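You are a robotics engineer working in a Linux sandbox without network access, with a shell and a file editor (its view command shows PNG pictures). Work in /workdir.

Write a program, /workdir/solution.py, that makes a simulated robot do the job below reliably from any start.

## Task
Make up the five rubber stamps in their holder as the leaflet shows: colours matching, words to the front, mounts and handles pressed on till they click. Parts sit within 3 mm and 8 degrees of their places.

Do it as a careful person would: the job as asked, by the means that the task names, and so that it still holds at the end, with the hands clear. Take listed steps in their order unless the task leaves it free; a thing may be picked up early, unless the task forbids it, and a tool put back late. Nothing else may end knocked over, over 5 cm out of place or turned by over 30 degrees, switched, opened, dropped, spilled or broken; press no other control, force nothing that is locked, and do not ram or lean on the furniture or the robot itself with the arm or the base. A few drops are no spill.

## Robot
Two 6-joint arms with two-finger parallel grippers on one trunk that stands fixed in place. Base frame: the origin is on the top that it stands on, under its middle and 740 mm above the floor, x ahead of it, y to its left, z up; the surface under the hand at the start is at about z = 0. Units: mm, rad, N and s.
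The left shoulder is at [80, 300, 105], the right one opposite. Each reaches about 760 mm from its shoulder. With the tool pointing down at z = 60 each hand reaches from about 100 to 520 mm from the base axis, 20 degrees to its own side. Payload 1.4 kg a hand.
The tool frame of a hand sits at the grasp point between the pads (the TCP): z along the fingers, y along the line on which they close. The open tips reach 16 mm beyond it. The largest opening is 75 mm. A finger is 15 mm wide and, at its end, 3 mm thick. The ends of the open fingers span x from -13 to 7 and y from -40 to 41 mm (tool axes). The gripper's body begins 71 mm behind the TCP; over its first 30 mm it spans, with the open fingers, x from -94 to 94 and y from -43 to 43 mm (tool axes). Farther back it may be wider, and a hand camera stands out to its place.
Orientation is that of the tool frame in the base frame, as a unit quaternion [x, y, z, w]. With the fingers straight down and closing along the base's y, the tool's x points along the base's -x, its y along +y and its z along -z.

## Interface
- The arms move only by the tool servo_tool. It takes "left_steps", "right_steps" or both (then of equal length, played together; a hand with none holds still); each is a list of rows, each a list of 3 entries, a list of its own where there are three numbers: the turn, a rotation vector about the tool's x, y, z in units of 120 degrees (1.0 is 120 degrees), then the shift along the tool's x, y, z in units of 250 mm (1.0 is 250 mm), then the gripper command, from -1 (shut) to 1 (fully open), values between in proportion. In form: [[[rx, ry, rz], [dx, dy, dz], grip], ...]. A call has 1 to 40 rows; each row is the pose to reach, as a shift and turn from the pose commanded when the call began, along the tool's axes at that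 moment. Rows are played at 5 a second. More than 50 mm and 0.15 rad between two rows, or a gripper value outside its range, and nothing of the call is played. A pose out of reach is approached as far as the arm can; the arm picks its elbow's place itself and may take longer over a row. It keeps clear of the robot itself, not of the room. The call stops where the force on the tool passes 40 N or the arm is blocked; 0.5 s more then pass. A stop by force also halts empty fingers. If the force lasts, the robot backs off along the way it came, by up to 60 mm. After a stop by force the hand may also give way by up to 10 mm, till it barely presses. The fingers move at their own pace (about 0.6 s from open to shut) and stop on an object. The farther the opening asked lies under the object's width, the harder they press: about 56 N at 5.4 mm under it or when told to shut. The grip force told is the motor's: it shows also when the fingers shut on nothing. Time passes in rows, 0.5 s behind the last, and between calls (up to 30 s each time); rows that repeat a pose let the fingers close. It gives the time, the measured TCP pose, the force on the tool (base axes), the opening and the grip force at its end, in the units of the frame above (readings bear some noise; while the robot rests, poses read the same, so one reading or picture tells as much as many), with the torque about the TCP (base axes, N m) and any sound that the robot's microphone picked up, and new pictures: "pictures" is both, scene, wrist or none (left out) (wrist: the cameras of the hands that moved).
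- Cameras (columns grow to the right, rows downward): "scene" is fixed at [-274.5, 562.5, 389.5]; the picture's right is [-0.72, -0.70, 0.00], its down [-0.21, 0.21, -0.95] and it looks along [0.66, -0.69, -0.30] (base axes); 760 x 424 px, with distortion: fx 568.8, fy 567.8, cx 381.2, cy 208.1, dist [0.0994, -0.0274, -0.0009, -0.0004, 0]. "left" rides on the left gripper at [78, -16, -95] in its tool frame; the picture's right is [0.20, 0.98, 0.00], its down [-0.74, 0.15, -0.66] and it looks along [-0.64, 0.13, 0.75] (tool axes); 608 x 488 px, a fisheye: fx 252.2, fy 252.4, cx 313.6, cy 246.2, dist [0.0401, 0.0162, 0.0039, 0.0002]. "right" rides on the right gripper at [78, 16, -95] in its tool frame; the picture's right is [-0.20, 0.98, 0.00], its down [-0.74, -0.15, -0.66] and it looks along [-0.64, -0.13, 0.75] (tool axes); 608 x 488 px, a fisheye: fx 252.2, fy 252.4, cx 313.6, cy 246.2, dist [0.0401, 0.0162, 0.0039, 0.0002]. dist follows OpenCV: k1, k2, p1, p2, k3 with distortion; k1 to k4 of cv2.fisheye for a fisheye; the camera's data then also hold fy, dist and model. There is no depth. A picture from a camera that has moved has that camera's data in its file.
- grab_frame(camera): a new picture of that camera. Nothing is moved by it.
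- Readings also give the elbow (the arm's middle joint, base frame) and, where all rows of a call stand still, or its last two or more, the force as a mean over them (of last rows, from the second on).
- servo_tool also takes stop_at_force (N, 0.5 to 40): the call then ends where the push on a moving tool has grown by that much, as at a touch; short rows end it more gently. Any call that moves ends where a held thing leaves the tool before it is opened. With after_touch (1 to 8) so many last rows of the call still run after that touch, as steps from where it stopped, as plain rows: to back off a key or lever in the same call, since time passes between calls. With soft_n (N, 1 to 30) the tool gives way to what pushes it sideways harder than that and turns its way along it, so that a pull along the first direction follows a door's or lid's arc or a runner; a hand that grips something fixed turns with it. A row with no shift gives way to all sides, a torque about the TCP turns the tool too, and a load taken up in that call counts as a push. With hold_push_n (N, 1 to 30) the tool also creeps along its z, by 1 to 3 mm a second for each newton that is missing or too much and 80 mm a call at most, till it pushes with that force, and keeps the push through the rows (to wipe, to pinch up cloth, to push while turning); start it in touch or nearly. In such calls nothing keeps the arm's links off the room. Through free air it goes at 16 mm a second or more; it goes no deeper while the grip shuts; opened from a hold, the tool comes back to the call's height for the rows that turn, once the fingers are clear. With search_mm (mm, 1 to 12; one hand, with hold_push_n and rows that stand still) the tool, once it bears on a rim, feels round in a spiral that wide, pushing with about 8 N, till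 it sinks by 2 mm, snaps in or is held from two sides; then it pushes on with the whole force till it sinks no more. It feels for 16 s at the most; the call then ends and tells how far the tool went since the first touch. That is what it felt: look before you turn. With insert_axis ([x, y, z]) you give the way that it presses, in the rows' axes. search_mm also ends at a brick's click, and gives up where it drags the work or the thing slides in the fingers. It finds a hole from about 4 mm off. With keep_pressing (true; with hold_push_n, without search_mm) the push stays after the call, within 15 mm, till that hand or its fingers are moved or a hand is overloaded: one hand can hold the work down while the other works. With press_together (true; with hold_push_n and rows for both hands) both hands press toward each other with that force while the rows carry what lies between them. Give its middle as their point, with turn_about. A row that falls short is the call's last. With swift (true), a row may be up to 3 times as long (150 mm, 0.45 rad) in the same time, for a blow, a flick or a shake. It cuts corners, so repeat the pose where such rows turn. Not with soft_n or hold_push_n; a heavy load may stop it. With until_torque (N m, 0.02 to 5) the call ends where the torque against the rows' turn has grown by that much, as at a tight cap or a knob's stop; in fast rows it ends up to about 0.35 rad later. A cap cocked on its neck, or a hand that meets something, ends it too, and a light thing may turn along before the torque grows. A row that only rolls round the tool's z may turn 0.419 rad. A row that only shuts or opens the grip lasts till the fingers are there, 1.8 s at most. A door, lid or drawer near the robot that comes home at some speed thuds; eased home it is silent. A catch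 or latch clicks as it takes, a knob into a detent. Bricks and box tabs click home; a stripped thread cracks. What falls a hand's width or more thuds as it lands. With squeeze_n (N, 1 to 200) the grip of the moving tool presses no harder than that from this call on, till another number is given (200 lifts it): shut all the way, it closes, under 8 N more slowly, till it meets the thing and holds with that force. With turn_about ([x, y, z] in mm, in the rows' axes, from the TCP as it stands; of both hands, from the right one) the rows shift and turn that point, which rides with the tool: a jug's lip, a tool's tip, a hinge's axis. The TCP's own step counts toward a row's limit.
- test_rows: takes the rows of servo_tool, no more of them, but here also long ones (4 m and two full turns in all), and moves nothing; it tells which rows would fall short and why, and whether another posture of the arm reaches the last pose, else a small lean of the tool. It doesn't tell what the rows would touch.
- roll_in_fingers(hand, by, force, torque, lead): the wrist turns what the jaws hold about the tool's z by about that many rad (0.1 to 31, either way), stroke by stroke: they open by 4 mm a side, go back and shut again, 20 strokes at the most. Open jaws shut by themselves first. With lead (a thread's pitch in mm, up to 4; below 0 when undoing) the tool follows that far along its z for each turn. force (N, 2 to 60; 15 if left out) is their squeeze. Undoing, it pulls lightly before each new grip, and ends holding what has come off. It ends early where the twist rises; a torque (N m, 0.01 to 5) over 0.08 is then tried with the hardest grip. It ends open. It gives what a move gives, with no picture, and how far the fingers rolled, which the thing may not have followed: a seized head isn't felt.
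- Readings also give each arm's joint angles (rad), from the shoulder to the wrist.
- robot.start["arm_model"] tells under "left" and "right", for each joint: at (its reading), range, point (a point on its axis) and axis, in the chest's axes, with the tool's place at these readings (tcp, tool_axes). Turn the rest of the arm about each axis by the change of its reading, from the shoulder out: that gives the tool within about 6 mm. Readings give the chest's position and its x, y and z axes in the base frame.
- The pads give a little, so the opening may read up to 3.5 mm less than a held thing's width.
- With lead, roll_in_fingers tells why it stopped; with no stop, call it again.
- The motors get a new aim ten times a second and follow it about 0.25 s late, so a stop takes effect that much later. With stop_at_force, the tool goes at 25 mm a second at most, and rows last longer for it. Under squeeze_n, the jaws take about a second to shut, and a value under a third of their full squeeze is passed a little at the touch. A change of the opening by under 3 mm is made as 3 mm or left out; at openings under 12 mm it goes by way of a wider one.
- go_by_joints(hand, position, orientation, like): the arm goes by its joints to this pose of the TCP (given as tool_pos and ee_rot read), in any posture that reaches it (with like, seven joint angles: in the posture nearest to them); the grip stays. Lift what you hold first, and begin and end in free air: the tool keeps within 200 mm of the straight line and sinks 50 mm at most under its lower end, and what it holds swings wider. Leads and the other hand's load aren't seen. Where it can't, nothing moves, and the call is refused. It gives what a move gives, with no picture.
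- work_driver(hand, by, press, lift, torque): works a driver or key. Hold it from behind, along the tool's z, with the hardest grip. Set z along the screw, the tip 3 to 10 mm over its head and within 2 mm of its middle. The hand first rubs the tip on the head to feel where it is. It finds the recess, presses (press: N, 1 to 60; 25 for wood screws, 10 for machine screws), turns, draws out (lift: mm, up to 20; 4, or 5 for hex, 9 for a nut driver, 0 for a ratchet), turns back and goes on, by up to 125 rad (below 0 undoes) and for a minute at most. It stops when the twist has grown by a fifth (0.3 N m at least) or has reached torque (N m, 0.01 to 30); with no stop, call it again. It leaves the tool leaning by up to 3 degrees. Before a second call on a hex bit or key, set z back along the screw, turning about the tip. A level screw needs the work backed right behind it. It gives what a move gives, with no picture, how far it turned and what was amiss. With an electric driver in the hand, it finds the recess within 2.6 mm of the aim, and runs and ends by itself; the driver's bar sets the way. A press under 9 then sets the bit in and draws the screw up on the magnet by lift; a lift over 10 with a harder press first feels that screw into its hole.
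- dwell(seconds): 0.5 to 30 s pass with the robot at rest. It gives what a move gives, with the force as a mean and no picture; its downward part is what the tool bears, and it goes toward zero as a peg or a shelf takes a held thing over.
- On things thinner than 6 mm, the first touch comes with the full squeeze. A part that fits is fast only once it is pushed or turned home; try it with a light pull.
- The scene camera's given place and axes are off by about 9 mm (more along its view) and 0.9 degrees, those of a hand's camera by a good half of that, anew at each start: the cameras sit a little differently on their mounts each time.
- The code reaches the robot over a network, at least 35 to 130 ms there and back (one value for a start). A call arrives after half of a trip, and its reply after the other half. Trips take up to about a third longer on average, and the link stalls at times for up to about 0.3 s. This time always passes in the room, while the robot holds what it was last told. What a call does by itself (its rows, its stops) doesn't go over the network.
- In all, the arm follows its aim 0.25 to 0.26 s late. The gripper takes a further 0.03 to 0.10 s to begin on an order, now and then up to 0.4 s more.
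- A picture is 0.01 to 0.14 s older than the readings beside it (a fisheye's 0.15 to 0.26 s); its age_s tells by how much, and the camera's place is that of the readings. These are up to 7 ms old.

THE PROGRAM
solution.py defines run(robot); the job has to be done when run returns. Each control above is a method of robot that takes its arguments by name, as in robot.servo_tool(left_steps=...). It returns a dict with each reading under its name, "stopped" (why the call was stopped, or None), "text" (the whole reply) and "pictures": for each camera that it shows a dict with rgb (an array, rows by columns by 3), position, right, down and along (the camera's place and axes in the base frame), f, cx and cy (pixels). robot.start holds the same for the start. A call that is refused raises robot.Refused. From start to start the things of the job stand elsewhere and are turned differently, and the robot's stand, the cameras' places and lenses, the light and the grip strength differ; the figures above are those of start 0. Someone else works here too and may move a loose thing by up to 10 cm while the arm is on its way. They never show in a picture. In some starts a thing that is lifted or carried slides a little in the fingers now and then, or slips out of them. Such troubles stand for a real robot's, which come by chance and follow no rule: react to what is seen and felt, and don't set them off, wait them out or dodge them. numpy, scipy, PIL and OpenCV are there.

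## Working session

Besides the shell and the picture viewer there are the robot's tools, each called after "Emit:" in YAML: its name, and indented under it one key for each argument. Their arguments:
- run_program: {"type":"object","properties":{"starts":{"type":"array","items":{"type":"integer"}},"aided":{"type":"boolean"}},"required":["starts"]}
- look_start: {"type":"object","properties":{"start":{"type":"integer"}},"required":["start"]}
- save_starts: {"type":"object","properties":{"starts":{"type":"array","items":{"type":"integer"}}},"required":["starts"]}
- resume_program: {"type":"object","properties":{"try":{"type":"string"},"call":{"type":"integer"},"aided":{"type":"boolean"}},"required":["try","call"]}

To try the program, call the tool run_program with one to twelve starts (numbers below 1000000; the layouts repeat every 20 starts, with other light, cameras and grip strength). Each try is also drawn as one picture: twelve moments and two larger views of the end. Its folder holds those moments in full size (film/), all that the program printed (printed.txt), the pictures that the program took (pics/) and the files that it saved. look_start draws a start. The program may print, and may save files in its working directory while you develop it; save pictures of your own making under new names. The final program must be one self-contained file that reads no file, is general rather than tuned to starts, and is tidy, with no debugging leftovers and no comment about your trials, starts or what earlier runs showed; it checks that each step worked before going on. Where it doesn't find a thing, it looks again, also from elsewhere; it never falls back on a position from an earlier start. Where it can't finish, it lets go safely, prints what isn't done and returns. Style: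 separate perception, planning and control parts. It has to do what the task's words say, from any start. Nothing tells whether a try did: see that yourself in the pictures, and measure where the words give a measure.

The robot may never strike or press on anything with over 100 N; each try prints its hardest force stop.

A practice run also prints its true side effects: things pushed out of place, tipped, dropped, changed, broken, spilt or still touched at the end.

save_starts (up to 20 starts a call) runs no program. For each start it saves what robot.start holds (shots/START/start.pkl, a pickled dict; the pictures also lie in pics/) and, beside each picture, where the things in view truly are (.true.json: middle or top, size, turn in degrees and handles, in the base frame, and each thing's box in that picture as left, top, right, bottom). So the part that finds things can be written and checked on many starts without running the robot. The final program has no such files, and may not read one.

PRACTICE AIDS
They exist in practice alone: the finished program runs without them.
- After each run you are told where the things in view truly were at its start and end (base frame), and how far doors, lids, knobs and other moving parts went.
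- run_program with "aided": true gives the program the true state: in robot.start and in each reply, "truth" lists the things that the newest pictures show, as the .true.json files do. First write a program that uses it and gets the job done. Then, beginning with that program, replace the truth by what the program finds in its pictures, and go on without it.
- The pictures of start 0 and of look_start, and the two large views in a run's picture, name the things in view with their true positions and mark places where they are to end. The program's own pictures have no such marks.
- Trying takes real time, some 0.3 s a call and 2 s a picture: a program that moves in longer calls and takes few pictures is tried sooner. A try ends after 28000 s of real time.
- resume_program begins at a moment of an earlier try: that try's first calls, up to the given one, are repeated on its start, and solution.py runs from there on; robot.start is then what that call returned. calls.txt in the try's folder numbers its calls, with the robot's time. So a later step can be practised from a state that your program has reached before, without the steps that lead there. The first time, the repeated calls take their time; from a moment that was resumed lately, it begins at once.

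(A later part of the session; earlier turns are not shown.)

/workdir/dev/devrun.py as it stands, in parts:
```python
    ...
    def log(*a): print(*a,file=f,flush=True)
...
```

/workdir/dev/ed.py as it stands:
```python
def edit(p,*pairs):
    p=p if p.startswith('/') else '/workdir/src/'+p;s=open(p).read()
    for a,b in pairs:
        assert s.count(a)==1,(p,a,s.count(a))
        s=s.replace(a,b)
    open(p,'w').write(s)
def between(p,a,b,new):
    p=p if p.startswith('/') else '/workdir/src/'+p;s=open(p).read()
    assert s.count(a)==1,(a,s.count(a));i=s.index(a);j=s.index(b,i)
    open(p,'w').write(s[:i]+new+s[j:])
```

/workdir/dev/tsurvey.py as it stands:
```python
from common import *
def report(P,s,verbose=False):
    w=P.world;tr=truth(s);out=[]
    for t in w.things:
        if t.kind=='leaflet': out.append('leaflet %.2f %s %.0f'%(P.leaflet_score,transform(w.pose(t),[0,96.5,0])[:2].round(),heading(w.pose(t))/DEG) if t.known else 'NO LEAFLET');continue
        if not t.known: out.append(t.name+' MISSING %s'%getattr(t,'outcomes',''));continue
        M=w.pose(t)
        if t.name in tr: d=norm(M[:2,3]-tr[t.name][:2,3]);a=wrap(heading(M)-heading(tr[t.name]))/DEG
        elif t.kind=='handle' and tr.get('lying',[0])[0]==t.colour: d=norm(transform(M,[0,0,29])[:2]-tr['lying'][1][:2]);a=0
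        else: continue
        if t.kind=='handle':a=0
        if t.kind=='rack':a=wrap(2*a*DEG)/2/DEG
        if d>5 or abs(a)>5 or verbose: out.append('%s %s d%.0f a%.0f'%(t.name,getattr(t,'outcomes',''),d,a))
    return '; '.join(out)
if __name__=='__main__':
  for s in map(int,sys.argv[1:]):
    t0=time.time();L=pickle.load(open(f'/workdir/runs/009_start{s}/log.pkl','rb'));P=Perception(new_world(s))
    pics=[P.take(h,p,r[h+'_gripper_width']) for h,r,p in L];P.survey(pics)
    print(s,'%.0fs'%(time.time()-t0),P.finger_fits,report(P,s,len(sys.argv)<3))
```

```bash
cd /workdir
head -90 runs/012_start8/log.txt | cut -c1-220
```

```text
survey leaflet 3.10 [ 606. -199.] -93; red die [61, 61, 80, 50] d7 a-2; white die [46, 48, -8, -9] d7 a-0; blue mount [91, 91, 92, 90] d6 a0; red mount [133, 131, 137, 124] d6 a1; green mount [101, 101, 101, 33] d6 a1; w
== blue die call 43 t 0 real 55
  look 13 r view<locate H:91/115 db:30/42 R:45/45 L:13/13 dy:48/59 hr:52/54 hy:23/33
  look 14 r pick H:52/54 db:62/70 dg:12/15 dy:66/68
  grip right [197. -50.  20.] lean 0 w 56.0 hold [ 0.   0.  19.9] room 0.56
  look 15 r grip db:68/70 H:45/46 dy:64/65
  gripped 54.9 inhand [-0.  -0.4  0.2 -0.1 -0.  -0. ]
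  look 16 r check_hold<check_hold H:185/202 db:45/56 R:71/71 L:9/12 dr:23/47 dg:47/49 dy:63/71 hy:22/24 hw:45/52
    before [-1.3 -0.5 41.6 -0.1  0.7  0. ] after [-1.3 -2.4 43.6  7.   0.7  0.2] inhand [ 0.5 -2.6  2.4  6.8  0.1 -0.2] w 54.9 play [ 0.09 -0.03 -0.05 -0.03  0.11 -0.03] q [35.95 25.79 84.11 73.56 89.17 32.71]
      62 n3  [ 0.8 -1.5 14.6  0.1 -0.6 -0.5] F [-1.6  0.3 -0.1] 
      63 n2  [-1.1  1.6 13.2  0.3  0.4 -0.1] F [1.1 1.1 0.9] 
      64 n2 {'stop_at_force': 16.0} [ 0.5 -0.2  7.3 -0.3  0.1  0.1] F [ 0.7  0.1 -1. ] 
      65 n2 {'stop_at_force': 16.0} [ 0.5 -0.3  7.4 -0.3  0.   0.1] F [-1.   0.7 -0.8] 
      66 n2 {'stop_at_force': 16.0} [-0.  -0.6  7.7 -0.3  0.   0.2] F [-1.3 -0.7  0. ] 
      67 n2 {'stop_at_force': 16.0} [-0.1 -0.1  7.5 -0.1  0.1 -0.1] F [ 1.5 -0.5  0.3] 
  look 17 r check_hold<check_hold H:165/190 db:55/56 R:69/70 dr:20/38 dg:34/37 dy:46/47 hw:27/35
    before [-0.1 -0.1  7.5 -0.1  0.1 -0.1] after [-0.6  0.3  7.1  0.5  0.  -0.1] inhand [ 0.5 -2.6  2.6  7.2  0.  -0.3] w 54.9 play [-0.    0.02 -0.04 -0.16  0.09  0.01] q [34.17 33.82 81.76 74.01 85.8  30.82]
      70 n2 {'stop_at_force': 16.0} [-0.4  0.3  8.3  0.3 -0.  -0.2] F [-1.4 -0.4 -1. ] 
      71 n2 {'stop_at_force': 16.0} [-0.1  0.6  8.3  0.1  0.1 -0.3] F [-0.6 -0.3 -0.8] 
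      72 n2 {'stop_at_force': 16.0} [ 0.6  0.2  8.3 -0.  -0.   0.3] F [-1.4 -0.3 -0.4] 
      73 n2 {'stop_at_force': 16.0} [ 0.3 -0.   8.2 -0.  -0.   0.3] F [ 1.   0.2 -0.3] 
  look 18 r check_hold<check_hold H:162/189 db:55/56 R:69/70 dr:22/37 dg:39/41 dy:45/47 hb:38/40 hw:30/36
    before [ 0.3 -0.   8.2 -0.  -0.   0.3] after [-0.2 -0.   8.2  0.3 -0.1  0.2] inhand [ 0.5 -2.6  2.6  7.2 -0.1 -0.4] w 54.9 play [ 0.01  0.02 -0.03 -0.21  0.09  0.04] q [34.14 34.16 81.13 74.85 85.63 30.3 ]
      76 n5 {'stop_at_force': 8.0} [-0.5 -0.8  5.6  0.  -0.3 -0.1] F [-1.  -0.1  2. ] 
      77 n5 {'stop_at_force': 8.0} [-0.1  0.2  5.5  0.1  0.3 -0.3] F [1.5 0.9 5.3] 
      78 n4  [ 0.6 -1.4  5.8 -0.4 -0.1 -0.1] F [-0.8 -0.4 -0.2] 
      79 n2  [ 0.8 -0.4  8.9 -0.3 -0.3 -0.1] F [-2.4 -1.3 -1.9] 
      80 n2 {'stop_at_force': 16.0} [-1.1  0.6  8.5  0.  -0.   0.2] F [ 1.   0.7 -1. ] 
      81 n2 {'stop_at_force': 16.0} [ 1.  -0.2  8.   0.  -0.   0. ] F [ 1.3  1.5 -1.1] 
      82 n2 {'stop_at_force': 16.0} [ 0.2 -0.6  7.8  0.  -0.   0. ] F [ 0.1 -0.6 -0.7] 
      83 n2 {'stop_at_force': 16.0} [ 0.2 -0.7  7.8  0.  -0.   0.2] F [ 0.9  0.1 -0.8] 
  look 19 r check_hold<check_hold H:163/187 db:55/56 R:69/70 dr:21/38 dg:38/42 dy:45/47 hb:38/40 hw:29/36
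    before [ 0.2 -0.7  7.8  0.  -0.   0.2] after [ 0.2 -0.2  7.9  0.1 -0.2 -0. ] inhand [ 0.5 -2.6  2.7  7.2 -0.2 -0.5] w 54.9 play [-0.03  0.01 -0.02 -0.15  0.08  0.04] q [34.13 34.07 81.41 74.61 85.54 30.28]
      86 n5 {'stop_at_force': 8.0} [-0.4  0.6  7.   0.  -0.1 -0. ] F [-1.3 -0.4  0.5] 
      87 n6 {'stop_at_force': 8.0} [-0.1  0.7  5.6 -0.  -0.1 -0.2] F [1.5 1.3 5.1] 
      88 n4  [ 0.8 -0.2  5.9 -0.2  0.   0.1] F [1.4 1.7 0.3] 
      89 n2  [ 0.5 -0.9  8.  -0.3 -0.1  0.2] F [-0.2  0.6 -0.5] 
      90 n2 {'stop_at_force': 16.0} [-0.4 -0.3  8.6 -0.2  0.  -0. ] F [-0.1  0.7 -0.3] 
      91 n2 {'stop_at_force': 16.0} [-0.7  0.3  8.4  0.1  0.2 -0. ] F [1.2 0.4 0.2] 
      92 n2 {'stop_at_force': 16.0} [-0.2  0.3  8.5  0.1  0.  -0. ] F [ 0.7 -0.1 -0.8] 
      93 n2 {'stop_at_force': 16.0} [-0.2  0.2  8.5  0.2  0.1 -0. ] F [ 1.1  0.6 -0.2] 
  look 20 r check_hold<check_hold H:163/186 db:55/56 R:69/70 dr:21/37 dg:36/41 dy:46/47 hb:39/41 hw:29/36
    before [-0.2  0.2  8.5  0.2  0.1 -0. ] after [-0.2  0.4  8.5  0.2 -0.   0.1] inhand [ 0.5 -2.7  2.7  7.2 -0.3 -0.4] w 54.9 play [-0.05 -0.   -0.03 -0.11  0.06  0.01] q [34.07 34.   81.34 74.54 85.41 30.22]
      96 n5 {'stop_at_force': 8.0} [ 0.7 -0.5  6.2  0.1 -0.1  0. ] F [0.6 0.1 0.5] 
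      97 n5 {'stop_at_force': 8.0} [ 0.2 -0.   5.9  0.2  0.   0. ] F [ 1.  -0.1  3.1] 
      98 n4  [ 0.3 -0.7  6.7  0.1 -0.1  0. ] F [-1.3 -0.4 -0.8] 
      99 n2  [-0.3  0.4 10.2  0.   0.   0. ] F [-0.2 -0.5 -0.2] 
      100 n2 {'stop_at_force': 16.0} [-0.3  0.6 10.5 -0.1  0.1 -0.1] F [-0.9 -1.4  0.2] 
      101 n2 {'stop_at_force': 16.0} [-0.4  0.3  8.4  0.   0.1 -0.1] F [1.  1.2 0. ] 
      102 n2 {'stop_at_force': 16.0} [ 0.2 -0.5  7.  -0.1 -0.   0. ] F [0.2 0.8 0.2] 
      103 n2 {'stop_at_force': 16.0} [ 0.2 -0.5  7.  -0.1 -0.   0. ] F [-0.2  0.1 -0.1] 
  look 21 r check_hold<check_hold H:161/187 db:55/56 R:69/69 dr:20/38 dg:36/41 dy:46/47 hb:33/36 hw:25/32
    before [ 0.2 -0.5  7.  -0.1 -0.   0. ] after [-0.  -0.7  6.8  0.1 -0.   0.2] inhand [ 0.5 -2.7  2.7  7.3 -0.3 -0.4] w 54.9 play [ 0.    0.   -0.02 -0.12  0.06  0.01] q [34.05 34.08 81.66 74.33 85.3  30.18]
      106 n2 {'stop_at_force': 16.0} [ 0.1 -0.4  7.3  0.  -0.   0. ] F [-0.5 -0.4 -1.1] 
      107 n2 {'stop_at_force': 16.0} [-0.7  0.6  8.7  0.1  0.1  0.2] F [-0.7 -1.5 -0.7] 
      108 n2 {'stop_at_force': 16.0} [-0.4  0.8  8.6  0.1  0.1  0. ] F [-0.5 -0.3 -0.3] 
      109 n2 {'stop_at_force': 16.0} [ 0.2 -0.1  8.8 -0.  -0.1 -0.2] F [-0.2  0.2 -0.7] 
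  look 22 r check_hold<check_hold H:159/187 db:55/56 R:68/68 dr:21/39 dg:41/44 dy:44/47 hb:36/40 hw:27/35
    before [ 0.2 -0.1  8.8 -0.  -0.1 -0.2] after [-0.2 -0.6  8.5  0.1 -0.1 -0. ] inhand [ 0.6 -2.6  2.7  7.4 -0.3 -0.3] w 54.9 play [ 0.06 -0.01 -0.04 -0.13  0.05  0.02] q [33.96 34.09 81.27 74.86 85.31 30.54]
      112 n2 {'stop_at_force': 16.0} [-0.2 -0.3  8.7  0.1 -0.1 -0.2] F [0.2 0.4 0.1] 
      113 n2 {'stop_at_force': 16.0} [ 0.1 -0.9  7.  -0.2 -0.2  0.3] F [-1.4 -0.2 -0.7] 
      114 n2 {'stop_at_force': 16.0} [ 0.3 -0.6  7.  -0.2 -0.2 -0.1] F [-0.6 -0.8  0.3] 
      115 n2 {'stop_at_force': 16.0} [ 0.7  0.1  7.3 -0.2  0.   0. ] F [-0.1  0.   0.7] 
  look 23 r check_hold<check_hold H:161/186 db:54/56 R:69/69 dr:16/40 dg:41/44 dy:45/47 hb:35/38 hw:24/32
    before [ 0.7  0.1  7.3 -0.2  0.   0. ] after [ 0.5 -0.3  7.  -0.2 -0.1  0.1] inhand [ 0.5 -2.6  2.7  7.4 -0.3 -0.3] w 54.9 play [ 0.1   0.   -0.   -0.12  0.06  0.03] q [33.75 34.45 81.14 74.89 85.09 30.07]
      118 n4 {'stop_at_force': 8.0} [ 0.6  0.   6.1 -0.2  0.   0.1] F [0.7 0.6 0.5] 
      119 n5 {'stop_at_force': 8.0} [-0.  -0.1  5.9  0.2  0.1  0.1] F [1.1 1.3 3.4] 
      120 n4  [ 0.1 -0.8  6.6 -0.3 -0.1  0.2] F [-1.2 -1.3 -0.2] 
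      121 n2  [-0.4  0.9  8.4 -0.   0.1 -0.2] F [-0.3 -0.3  0.5] 
      122 n2 {'stop_at_force': 16.0} [-0.3  0.8  8.2  0.2 -0.1  0. ] F [0.8 0.3 0.7] 
      123 n2 {'stop_at_force': 16.0} [ 0.4 -0.3  8.6  0.2 -0.1  0. ] F [ 1.1  1.2 -0.2] 
      124 n2 {'stop_at_force': 16.0} [ 0.5  0.4  9.5  0.2  0.1 -0.3] F [ 4.   2.2 -0.5] 
      125 n2 {'stop_at_force': 16.0} [-0.4 -0.1  9.2  0.2  0.1 -0.2] F [ 0.3  0.1 -0.1] 
  look 24 r check_hold<check_hold H:165/186 db:55/56 R:68/69 dr:19/38 dg:41/43 dy:45/47 hb:36/40 hw:30/35
    before [-0.4 -0.1  9.2  0.2  0.1 -0.2] after [-0.2  0.5  9.   0.2  0.1 -0.1] inhand [ 0.6 -2.6  2.7  7.4 -0.3 -0.3] w 54.9 play [ 0.01  0.   -0.01 -0.12  0.06  0.03] q [33.91 34.03 81.19 74.78 85.18 30.5 ]
      128 n2 {'stop_at_force': 16.0} [-0.3 -0.1  8.2  0.   0.2  0.2] F [-0.6 -1.1 -0.7] 
  look 25 r check_hold<check_hold H:158/183 db:55/56 R:69/70 dr:21/37 dg:36/42 dy:45/47 hb:39/40 hw:28/35
    before [-0.3 -0.1  8.2  0.   0.2  0.2] after [-0.   0.3  8.1  0.   0.1  0.2] inhand [ 0.6 -2.6  2.7  7.4 -0.2 -0.3] w 54.9 play [-0.04 -0.01 -0.02 -0.12  0.08  0.04] q [33.95 34.27 81.11 74.84 85.1  30.06]
      131 n5 {'stop_at_force': 8.0} [-0.2 -0.3  7.2 -0.2  0.   0.1] F [-1.2 -1.6  0.3] 
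      132 n6 {'stop_at_force': 8.0} [ 0.   0.6  5.6 -0.2  0.  -0. ] F [2.  0.7 4.6] 
      133 n4  [ 0.2  0.1  5.9  0.2  0.  -0. ] F [1.5 0.5 2.4] 
      134 n2  [-0.5 -1.1  8.7 -0.4 -0.3 -0. ] F [-0.6 -1.  -0.6] 
      135 n2 {'stop_at_force': 16.0} [-0.4  0.9  7.7 -0.  -0.1 -0.1] F [ 0.9 -0.1  0.2] 
      136 n2 {'stop_at_force': 16.0} [-0.4  0.3  7.7 -0.  -0.1  0.1] F [ 1.5  1.2 -0.4] 
      137 n2 {'stop_at_force': 16.0} [ 1.  -1.3  7.1 -0.3 -0.2  0.1] F [ 0.9  1.  -0.1] 
      138 n2 {'stop_at_force': 16.0} [ 0.6 -0.8  7.2 -0.  -0.1  0.1] F [ 1.4  0.7 -0.2] 
  look 26 r check_hold<check_hold H:163/188 db:55/56 R:68/69 dr:23/39 dg:42/44 dy:45/47 hb:32/36 hw:25/32
    before [ 0.6 -0.8  7.2 -0.  -0.1  0.1] after [ 0.2 -0.8  7.  -0.1 -0.1  0.2] inhand [ 0.5 -2.7  2.7  7.3 -0.2 -0.2] w 54.9 play [ 0.01  0.02 -0.01 -0.12  0.04  0.04] q [34.   34.21 81.45 74.67 85.27 30.23]
      141 n2 {'stop_at_force': 16.0} [-0.3  0.2  7.6  0.1  0.1  0.2] F [0.4 0.4 0.3] 
      142 n2 {'stop_at_force': 16.0} [-0.2  0.2  7.7  0.1  0.1  0.2] F [0.7 0.7 0. ] 
```

```bash
cd /workdir; ls; wc -l src/*
```

```text
dev
lay.py
lay.txt
pics
plotlay.py
runs
shots
solution.py
src
start0
   126 src/a_geometry.py
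   277 src/b_shapes.py
    74 src/c_kinematics.py
   203 src/d_world.py
   238 src/e_vision.py
   322 src/f_perception.py
   353 src/g_planning.py
    97 src/h_control.py
   325 src/i_job.py
  2015 total
```

```bash
cd /workdir; cat src/a_geometry.py src/b_shapes.py src/c_kinematics.py
```

```text
"""Make up five rubber stamps in their holder: all dies, then all mounts, then all handles.

Perception  fits models of the things to the wrist pictures; one Kalman filter keeps the poses
            of the things together with the errors of both arms and their cameras.
Planning    chooses grasps, places to set a part down on the way, and clear paths.
Control     moves the arms, picks parts up, seats them and checks every step.

Lengths are in mm, angles in rad, forces in N. A pose is a 4 x 4 matrix, a twist is a shift
followed by a rotation vector. The x axis of a part runs along its word, its front is -y.
"""
import re
from collections import namedtuple
from contextlib import suppress
from functools import lru_cache, partial
from itertools import product

import cv2
import numpy as np
from scipy.sparse.csgraph import dijkstra
from scipy.spatial import Delaunay
from scipy.spatial.distance import cdist
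from scipy.spatial.transform import Rotation

# ======================================================================================
# Geometry
# ======================================================================================

DEG = np.pi / 180
X, Y, Z = np.eye(3)
inv = np.linalg.inv
norm = np.linalg.norm


def unit(vectors):
    return vectors / (norm(vectors, axis=-1, keepdims=True) + 1e-12)


def skew(v):
    return np.array([[0, -v[2], v[1]], [v[2], 0, -v[0]], [-v[1], v[0], 0]])


def make_pose(rotation=np.eye(3), position=(0, 0, 0)):
    shape = np.broadcast_shapes(np.shape(rotation)[:-2], np.shape(position)[:-1])
    pose = np.zeros(shape + (4, 4))
    pose[..., :3, :3], pose[..., :3, 3], pose[..., 3, 3] = rotation, position, 1
    return pose


def shift(x=0.0, y=0.0, z=0.0):
    return make_pose(position=np.stack(np.broadcast_arrays(x, y, z), -1))


def turn(axis, angle):
    k, angle = skew(axis), np.asarray(angle, float)[..., None, None]
    return make_pose(np.eye(3) + np.sin(angle) * k + (1 - np.cos(angle)) * (k @ k))


def from_twist(twist):
    twist = np.asarray(twist, float)
    return make_pose(Rotation.from_rotvec(twist[..., 3:]).as_matrix(), twist[..., :3])


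def to_twist(pose):
    return np.concatenate([pose[..., :3, 3], Rotation.from_matrix(pose[..., :3, :3]).as_rotvec()], -1)


def adjoint(pose):
    """The matrix that takes twists from the pose's own axes to those of its parent."""
    rotation = pose[:3, :3]
    return np.block([[rotation, skew(pose[:3, 3]) @ rotation], [np.zeros((3, 3)), rotation]])


def transform(pose, points):
    points = np.asarray(points, float)
    if pose.ndim == 2:
        return points @ pose[:3, :3].T + pose[:3, 3]
    return points @ np.swapaxes(pose[..., :3, :3], -1, -2) + pose[..., None, :3, 3]


def moved(pose, offset):
    """The pose shifted along its parent's axes."""
    return make_pose(position=offset) @ pose


def heading(pose):
    return np.arctan2(pose[..., 1, 0], pose[..., 0, 0])


def wrap(angle):
    return (angle + np.pi) % (2 * np.pi) - np.pi


def spread(shifts, degrees):
    """Covariance of a twist from its standard deviations."""
    return np.diag(np.r_[np.broadcast_to(shifts, 3), np.broadcast_to(degrees, 3) * DEG] ** 2)


def in_own_axes(pose, covariance):
    """A twist covariance given along the parent's axes, restated along the pose's own."""
    change = np.kron(np.eye(2), pose[:3, :3].T)
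    return change @ covariance @ change.T


class Boxes:
    """Oriented boxes that hide things from a camera and stand in the way of an arm."""

    def __init__(self, boxes):
        self.inverse = inv(np.reshape([pose for pose, _ in boxes], (-1, 4, 4)))
        self.half = np.reshape([half for _, half in boxes], (-1, 1, 3))

    def distance(self, points):
        """Signed distance of each point to the nearest box."""
        excess = np.abs(transform(self.inverse, points.reshape(-1, 3))) - self.half
        signed = norm(np.maximum(excess, 0), axis=-1) + np.minimum(excess.max(-1), 0)
        return signed.min(0, initial=1e3).reshape(points.shape[:-1])

    def hide(self, eye, points):
        """Whether a box lies between the eye and each point."""
        start = transform(self.inverse, eye[None])
        step = transform(self.inverse, points + unit(eye - points) * 1.5) - start + 1e-9
        one, other = (-self.half - start) / step, (self.half - start) / step
        enter = np.maximum(np.minimum(one, other).max(-1), 0)
        leave = np.minimum(np.maximum(one, other).min(-1), 1)
        return (enter < leave).any(0)


# ======================================================================================
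# Models of the things
# ======================================================================================

COLOURS = ('blue', 'red', 'green', 'yellow', 'white')
FOOTPRINT = dict(zip(COLOURS, ((56, 26), (50, 32), (44, 26), (40, 36), (34, 30))))
POCKET_X = dict(zip(COLOURS, (-126.8, -52.4, 16.0, 79.4, 137.8)))
POCKET_PLAY, POCKET_DEPTH = 0.7, 5.0
HOLDER_SIZE = (335.0, 70.0, 21.0)
RACK_SIZE, RACK_PITCH = (300.0, 50.0, 16.0), 62.0
DIE_HEIGHT, DIE_PEG = 10.0, 6.0
MOUNT_HEIGHT = 18.0
HANDLE_PEG = 10.0
HANDLE_PROFILE = np.array([(0, 3.6), (9.99, 3.6), (10, 8), (14, 8), (18, 5.5), (30, 6.3), (42, 13.3), (51, 13.3),
                           (55, 11), (57.6, 6), (58, 0)])
KNOB_MIDDLE, KNOB_WIDTH = np.array([0, 0, 46.0]), 26.6
FINGER_OUTLINE = np.array([(-53.5, 2.4, -40), (-7.25, 0, 13.4), (6.3, 0, 15.4), (7.3, 2.6, 15.1),
                           (7.25, 7.5, -12.2), (7.25, 21.5, -46)])
LEAFLET_SIZE, LEAFLET_DEPTH = (420.0, 300.0), 193.0
LEAFLET_SHEET = turn(X, 62 * DEG)
# The dark bars of its print: both ends and the half thickness.
LEAFLET_BARS = ((-190, 199, -78, 185, 9), (-58, 197, 56, 181, 14), (76, 195, 192, 180, 16), (-196, 53, -78, 40, 10),
                (-58, 72, 56, 60, 12), (76, 65, 195, 65, 12), (-192, 285, 132, 285, 6), (74, 131, 194, 131, 6))

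# Colours against the table's, as logarithms: a line in the plane of red / green and blue / green
# that runs from glaring to matt, the width of that line, and the range of brightness.
Material = namedtuple('Material', 'start end width brightness')
PALETTE = {
    'table': Material((0.0, 0.0), (0.01, -0.01), 0.028, (-0.6, 0.2)),
    'blue': Material((-0.16, 0.40), (-0.62, 0.86), 0.08, (-1.2, 0.3)),
    'red': Material((0.28, 0.08), (1.35, 0.0), 0.10, (-1.5, 0.3)),
    'green': Material((-0.22, -0.08), (-1.05, -0.40), 0.08, (-1.2, 0.3)),
    'yellow': Material((0.06, -0.36), (0.16, -1.50), 0.055, (-1.0, 0.4)),
    'white': Material((-0.04, 0.07), (-0.085, 0.16), 0.028, (-0.2, 0.8)),
    'wood': Material((0.085, -0.11), (0.17, -0.27), 0.032, (-0.7, 0.15)),
    'brown': Material((0.07, -0.03), (0.21, -0.24), 0.042, (-1.4, -0.3)),
    'slate': Material((-0.055, 0.10), (-0.135, 0.26), 0.028, (-0.5, 0.4)),
    'pocket': Material((-0.055, 0.10), (-0.135, 0.26), 0.028, (-0.9, -0.15)),
    'dark': Material((-0.06, 0.12), (0.10, 0.0), 0.07, (-2.5, -0.7)),
}
MATERIALS = tuple(PALETTE)

Edges = namedtuple('Edges', 'point along inward tag')
Patches = namedtuple('Patches', 'point area material')


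class Shape:
    """A rigid thing: edges of its plain faces, coloured patches of its surface, and boxes round it."""

    def __init__(self, spacing):
        self.spacing = spacing
        self.edges, self.patches, self.boxes = [], [], []

    def add_box(self, size, centre):
        self.boxes.append((shift(*centre), np.array(size) / 2))

    def add_edge(self, start, end, normal, inward, tag=''):
        """A border of a face whose colour is plain from there as far as `inward` reaches."""
        start, end = np.array(start, float), np.array(end, float)
        start, end = start + unit(end - start) * 0.8, end - unit(end - start) * 0.8
        count = max(1, round(norm(end - start) / self.spacing))
        along = (end - start) / count / 2
        self.edges += [np.r_[start + (2 * i + 1) * along, along, inward, normal, TAG(tag)] for i in range(count)]

    def add_circle(self, centre, radius, normal, plain, tag=''):
        for angle in np.arange(0, 360, 30) * DEG:
            outward = np.array([np.cos(angle), np.sin(angle), 0])
            self.edges.append(np.r_[centre + radius * outward, np.cross(Z, outward) * radius / 5,
                                    plain * outward, normal, TAG(tag)])

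    def add_face(self, centre, right, up, material, plain=(0, 0, 0, 0), tag=''):
        """A rectangle seen from outside; `plain` is for its left, right, lower and upper edge."""
        centre, right, up = (np.array(v, float) for v in (centre, right, up))
        normal = unit(np.cross(right, up))
        for k, (depth, out, along) in enumerate(zip(plain, (-right, right, -up, up), (up, up, right, right))):
            if depth:
                self.add_edge(centre + out - along, centre + out + along, normal, -unit(out) * depth, tag + ' ' + 'lrdu'[k])
        if material:
            counts = [max(1, round(1.6 * norm(v) / self.spacing)) for v in (right, up)]
            area = 4 * norm(right) * norm(up) / np.prod(counts)
            self.patches += [np.r_[centre + ((2 * i + 1) / counts[0] - 1) * right + ((2 * j + 1) / counts[1] - 1) * up,
                                   normal * area, MATERIALS.index(material)]
                             for i in range(counts[0]) for j in range(counts[1])]

    def add_walls(self, half_x, half_y, low, high, material, plain=(0, 0, 0, 0), sides=(-Y, X, Y, -X), tag=''):
        half = np.array([half_x, half_y, 0])
        for out in sides:
            self.add_face(out * half + Z * (low + high) / 2, np.cross(Z, out) * half, Z * (high - low) / 2,
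                          material, plain, tag + ('x' if out[0] else 'y'))

    def finish(self):
        self.edges, patches = np.reshape(self.edges, (-1, 13)), np.reshape(self.patches, (-1, 7))
        self.patches = Patches(patches[:, :3], patches[:, 3:6], patches[:, 6].astype(int))
        return self

    def outline(self, eye):
        """The edges of the faces that are turned to the eye."""
        edges = self.edges[(unit(eye - self.edges[:, :3]) * self.edges[:, 9:12]).sum(1) > 0.12]
        return Edges(edges[:, :3], edges[:, 3:6], edges[:, 6:9], edges[:, 12])

    def surface(self, eye):
        """The patches that are turned to the eye."""
        return select(self.patches, ((eye - self.patches.point) * self.patches.area).sum(1) > 0)


class HandleShape(Shape):
    """The turned handle, from the tip of its peg along z."""

    def __init__(self, colour):
        super().__init__(3.5)
        self.add_box((24, 24, 24), (0, 0, 46))
        self.add_box((14, 14, 24), (0, 0, 22))
        self.add_box((6, 6, 10), (0, 0, 5))
        rings = []
        for k, ((z0, r0), (z1, r1)) in enumerate(zip(HANDLE_PROFILE, HANDLE_PROFILE[1:])):
            length = np.hypot(z1 - z0, r1 - r0)
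            count = max(1, round(length / self.spacing))
            rings += [(z0 + (z1 - z0) * s, r0 + (r1 - r0) * s, (r0 - r1) / length, (z1 - z0) / length, length / count, TAG('flank %d' % k))
                      for s in (np.arange(count) + 0.5) / count]
        self.rings = np.array(rings)
        for z, radius, normal_z, normal_r, width, _ in rings:
            for angle in np.arange(0, 360, 36) * DEG + z:
                out = np.array([np.cos(angle), np.sin(angle), 0])
                self.patches.append(np.r_[out * radius + Z * z, (out * normal_r + Z * normal_z) * width * radius * 36 * DEG,
                                          MATERIALS.index(colour if z >= HANDLE_PEG - 0.1 else 'wood')])
        self.finish()

    @staticmethod
    def in_sight(eye, points):
        way = points[:, None] + unit(eye - points)[:, None] * np.arange(1.5, 50, 2.5)[:, None]
        radius = np.interp(way[..., 2], *HANDLE_PROFILE.T, left=0, right=0)
        return (norm(way[..., :2], axis=-1) > radius - 0.15).all(1)

    def outline(self, eye):
        """The silhouette: it runs along the flanks and round the corners of the profile."""
        distance, bearing = norm(eye[:2]) + 1e-6, np.arctan2(eye[1], eye[0])
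        found = []
        for z, radius, normal_z, normal_r, width, tag in self.rings:
            cosine = (radius + normal_z / (normal_r + 1e-9) * (z - eye[2])) / distance
            for angle in bearing + np.arccos(cosine) * np.array([-1, 1]) if abs(cosine) < 1 else ():
                out = np.array([np.cos(angle), np.sin(angle), 0])
                found.append(np.r_[out * radius + Z * z, (Z * normal_r - out * normal_z) * width / 2,
                                   -(out * normal_r + Z * normal_z) * 3, tag])
        steps = np.diff(HANDLE_PROFILE, axis=0)
        slopes = np.arctan2(-steps[:, 1], steps[:, 0])
        for k, ((z, radius), below, above) in enumerate(zip(HANDLE_PROFILE, np.r_[-np.pi / 2, slopes], slopes)):
            angles = bearing + np.linspace(0, 2 * np.pi, int(radius) * 2 + 2, endpoint=False)
            out = np.c_[np.cos(angles), np.sin(angles), 0 * angles]
            points = out * radius + Z * z
            sight = unit(eye - points)
            facing = [(sight * (out * np.cos(s) + Z * np.sin(s))).sum(1) > 0 for s in (below, above)]
            along = np.cross(Z, out)
            inward = unit(np.cross(along, sight))
            inward *= -np.sign(inward @ Z * np.sin((below + above) / 2)
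                               + (inward * out).sum(1) * np.cos((below + above) / 2))[:, None]
            found += list(np.c_[points, along * 1.2, inward * 3, 0 * angles + TAG('ring %d' % k)][(facing[0] != facing[1]) & (above > below)])
        found = np.reshape(found, (-1, 10))
        found = found[self.in_sight(eye, found[:, :3])]
        return Edges(found[:, :3], found[:, 3:6], found[:, 6:9], found[:, 9])

    def surface(self, eye):
        patches = super().surface(eye)
        return select(patches, self.in_sight(eye, patches.point))


def select(record, keep):
    return type(record)(*(field[keep] for field in record))


def die_shape(colour):
    x, y = np.array(FOOTPRINT[colour]) / 2
    shape = Shape(4.0)
    shape.add_box((2 * x, 2 * y, DIE_HEIGHT), (0, 0, DIE_HEIGHT / 2))
    shape.add_box((7, 7, DIE_PEG), (0, 0, DIE_HEIGHT + DIE_PEG / 2))
    shape.add_face((0, y / 2 - 2, DIE_HEIGHT), X * x, Y * (y / 2 + 2), colour, (5, 5, 0, 4), 'top')
    shape.add_face((0, -y / 2 - 2, DIE_HEIGHT), X * x, Y * (y / 2 - 2), colour, (1.5, 1.5, 1.5, 0), 'word')
    shape.add_walls(x, y, 5, DIE_HEIGHT, colour, (4, 4, 2.5, 2.5), tag='plate')
    shape.add_walls(x, y, 0, 5, 'dark', (0, 0, 1, 0), tag='foam')
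    shape.add_face((0, 0, 0), X * x, -Y * y, 'red', (2, 2, 2, 2), 'under')
    return shape.finish()


def mount_shape(colour):
    x, y = np.array(FOOTPRINT[colour]) / 2
    height, label = MOUNT_HEIGHT, -4.5
    shape = Shape(4.0)
    shape.add_box((2 * x, 2 * y, height), (0, 0, height / 2))
    shape.add_face((0, (y + label) / 2, height), X * x, Y * (y - label) / 2, 'wood', (5, 5, 0, 4), 'top')
    for sign in (-1, 1):
        shape.add_edge((sign * 5, label, height), (sign * (x - 1), label, height), Z, Y * 4, 'label border')
    shape.add_face((0, (1 - y + label) / 2, height), X * (x - 1), Y * (y - 1 + label) / 2, colour, (1.2, 1.2, 1, 0), 'toplabel')
    shape.add_face((0, -y, height / 2), X * (x - 1), Z * (height / 2 - 1), colour, (1.2, 1.2, 1.5, 1.5), 'frontlabel')
    shape.add_walls(x, y, 0, height, 'wood', (5, 5, 5, 5), (X, Y, -X), 'wall')
    shape.add_face((0, 0, 0), X * x, -Y * y, 'wood', (5, 5, 5, 5), 'under')
    shape.add_circle(Z * height, 4.0, Z, -3, 'hole')
    shape.add_circle(Z * 0, 4.0, -Z, -3, 'lower hole')
    return shape.finish()


def holder_shape():
    x, y, height = HOLDER_SIZE[0] / 2, HOLDER_SIZE[1] / 2, HOLDER_SIZE[2]
    floor = height - POCKET_DEPTH
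    shape = Shape(8.0)
    shape.add_box((2 * x, 2 * y, floor), (0, 0, floor / 2))
    shape.add_face((0, 0, height), X * x, Y * y, None, (5, 5, 7, 7), 'top')
    shape.add_walls(x, y, 0, height, 'slate', (6, 6, 4, 0), tag='wall')
    bars = [-x]
    for colour in COLOURS:
        middle, (a, b) = POCKET_X[colour], np.array(FOOTPRINT[colour]) / 2 + POCKET_PLAY
        bars += [middle - a, middle + a]
        shape.add_face((middle, 0, floor), X * a, Y * b, 'pocket')
        for sign in (-1, 1):
            shape.add_edge((middle + sign * a, -b, height), (middle + sign * a, b, height), Z, X * sign * 5, 'pocket x')
            shape.add_edge((middle - a, sign * b, height), (middle + a, sign * b, height), Z, Y * sign * 7, 'pocket y')
            shape.add_face((middle, sign * (y + b) / 2, height), X * a, Y * (y - b) / 2, 'slate')
            shape.add_box((2 * a, y - b, POCKET_DEPTH), (middle, sign * (y + b) / 2, (floor + height) / 2))
    for left, right in np.reshape(bars + [x], (-1, 2)):
        shape.add_face(((left + right) / 2, 0, height), X * (right - left) / 2, Y * y, 'slate')
        shape.add_box((right - left, 2 * y, POCKET_DEPTH), ((left + right) / 2, 0, (floor + height) / 2))
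    return shape.finish()


def rack_shape():
    x, y, height = RACK_SIZE[0] / 2, RACK_SIZE[1] / 2, RACK_SIZE[2]
    shape = Shape(8.0)
    shape.add_box(RACK_SIZE, (0, 0, height / 2))
    shape.add_face((0, 0, height), X * x, Y * y, 'brown', (8, 8, 8, 8), 'top')
    shape.add_walls(x, y, 0, height, 'brown', (6, 6, 6, 0), tag='wall')
    return shape.finish()


def leaflet_shape():
    """The stand, from the middle of the lower edge of its sheet; the room ends behind it."""
    width, length = LEAFLET_SIZE
    up = LEAFLET_SHEET[:3, 1] * length
    shape = Shape(15.0)
    shape.add_face(up / 2, X * width / 2, up / 2, None, (5, 5, 4, 5), 'sheet')
    shape.boxes.append((LEAFLET_SHEET @ shift(0, length / 2, -10), np.array([width / 2, length / 2, 10])))
    shape.add_box((width, LEAFLET_DEPTH, 4), (0, LEAFLET_DEPTH / 2, 2))
    shape.add_box((width, LEAFLET_DEPTH - up[1], up[2]), (0, (LEAFLET_DEPTH + up[1]) / 2, up[2] / 2))
    shape.add_box((3000, 100, 1500), (0, LEAFLET_DEPTH + 50, 0))
    return shape.finish()


@lru_cache(maxsize=8)
def finger_shape(opening):
    """The outline of both fingers in the tool's frame, as the wrist camera sees it."""
    shape = Shape(4.0)
    towards_camera = unit(X - Z)
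    for sign in (-1, 1):
        corners = (FINGER_OUTLINE + Y * opening / 2) * (1, sign, 1)
        for k, (start, end, inward) in enumerate(zip(corners, corners[1:], (X * 5, -Z * 4, -Z * 4, -Y * sign * 2.5, -Y * sign * 4))):
            shape.add_edge(start, end, towards_camera, inward, 'finger %d' % k)
    return shape.finish()


def centre_of(shape):
    return shape.patches.point.mean(0)


def resting_poses(kind, colour):
    """How a thing can lie on a level surface with its middle over the origin; the usual way first."""
    if kind == 'handle':
        return [shift(0, 0, 11.4) @ turn(Y, 80.6 * DEG) @ shift(z=-29)]
    if kind not in ('die', 'mount'):
        return [np.eye(4)]
    x, y = np.array(FOOTPRINT[colour]) / 2
    z = (DIE_HEIGHT if kind == 'die' else MOUNT_HEIGHT) / 2
    ways = [(X, 0, z), (X, 90, y), (X, -90, y), (Y, 90, x), (Y, -90, x)]
    if kind == 'mount':
        ways.append((X, 180, z))
    else:
        slope = np.arctan2(DIE_PEG, y - 3.5)
        ways += [(X, 180 + sign * slope / DEG, y * np.sin(slope) + z * np.cos(slope)) for sign in (-1, 1)]
    return [shift(z=height) @ turn(axis, angle * DEG) @ shift(z=-z) for axis, angle, height in ways]


# ======================================================================================
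# Kinematics
# ======================================================================================

SIDES = ('left', 'right')
ARM_BASE = {'left': np.array([60.0, 300, 105]), 'right': np.array([60.0, -300, 105])}
JOINT_AXES = (Z, Y, Y, Y, -X, -Z)
JOINT_ZEROS = np.array([0, 0, 90, 90, 90, 0]) * DEG
LINKS = np.array([(0, 0, 0), (20, 0, 0), (0, 0, 264), (245, 0, 60), (0, 0, -74), (0, 0, 0)], float)
JOINT_LOW = np.array([-2.58, -1.535, 0.035, -1.535, 0.035, -2.059])
JOINT_HIGH = np.array([2.58, 2.059, 3.054, 1.535, 3.106, 2.059])
LINK_MASSES = ((1.4, (0, 0, 132)), (1.0, (120, 0, 50)), (0.45, (10, 0, -50)), (0.4, (0, 0, -10)), (0.7, (-10, 0, -70)))
DOWN = turn(Y, np.pi)
FLANGE_TO_TOOL = shift(-44, 0, -166.3) @ DOWN
MAX_OPENING = 75.0


def link_frames(side, joints):
    """The frame behind each joint, then that of the tool."""
    frames, frame = [], shift(*ARM_BASE[side])
    for i, (link, axis) in enumerate(zip(LINKS, JOINT_AXES)):
        frame = frame @ shift(*link) @ turn(axis, joints[..., i] - JOINT_ZEROS[i])
        frames.append(frame)
    return frames + [frame @ FLANGE_TO_TOOL]


def forward(side, joints):
    return link_frames(side, joints)[-1]


def inverse(side, pose):
    """Joint angles for tool poses, elbow up; NaN where the arm is too short."""
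    flange = pose @ inv(FLANGE_TO_TOOL)
    x, y, z = np.moveaxis(flange[..., :3, 3] - ARM_BASE[side], -1, 0)
    bearing = np.arctan2(y, x)
    wrist = turn(Z, -bearing) @ flange
    pitch = np.arctan2(wrist[..., 0, 2], wrist[..., 2, 2])
    sideways = -np.arcsin(np.clip(wrist[..., 1, 2], -1, 1))
    roll = np.arctan2(wrist[..., 1, 0], wrist[..., 1, 1])
    out = np.hypot(x, y) - LINKS[1, 0] - LINKS[4, 2] * np.sin(pitch)
    up = z - LINKS[4, 2] * np.cos(pitch)
    upper, fore, span = norm(LINKS[2]), norm(LINKS[3]), np.hypot(out, up)
    with np.errstate(invalid='ignore'):
        rise = np.arctan2(up, out) + np.arccos((upper ** 2 + span ** 2 - fore ** 2) / (2 * upper * span))
    shoulder = np.pi / 2 - rise
    forearm = np.arctan2(LINKS[3, 2], LINKS[3, 0]) - np.arctan2(up - upper * np.sin(rise), out - upper * np.cos(rise))
    return np.stack([bearing, shoulder, forearm - shoulder, pitch - forearm, -sideways, -roll], -1) + JOINT_ZEROS


def joint_room(joints):
    """How far the joints are from their nearest limit, counting a stretched elbow as one."""
    room = np.minimum(joints - JOINT_LOW, JOINT_HIGH - joints).min(-1)
    return np.nan_to_num(np.minimum(room, joints[..., 2] - 0.33), nan=-1.0)


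def gravity_torques(side, joints):
    """Rough load on each joint in N m, for the sag of the arm."""
    frames = link_frames(side, joints)
    torques = np.zeros(joints.shape)
    for i in range(1, 6):
        axis = frames[i][..., :3, :3] @ JOINT_AXES[i]
        for frame, (mass, centre) in list(zip(frames[1:], LINK_MASSES))[i - 1:]:
            lever = frame[..., :3, :3] @ centre + frame[..., :3, 3] - frames[i][..., :3, 3]
            torques[..., i] += (np.cross(lever, -Z * mass * 0.00981) * axis).sum(-1)
    return torques


def camera_mount(side):
    """Nominal pose of a wrist camera in the tool's frame."""
    axes = np.array([(-0.2026, -0.7387, -0.6429), (0.9793, -0.1528, -0.133), (0, -0.6565, 0.7543)])
    mount = make_pose(Rotation.from_matrix(axes).as_matrix(), (78, 16.2, -95))
    return mount if side == 'right' else np.diag([1, -1, 1, 1]) @ mount @ np.diag([-1, 1, 1, 1])
```

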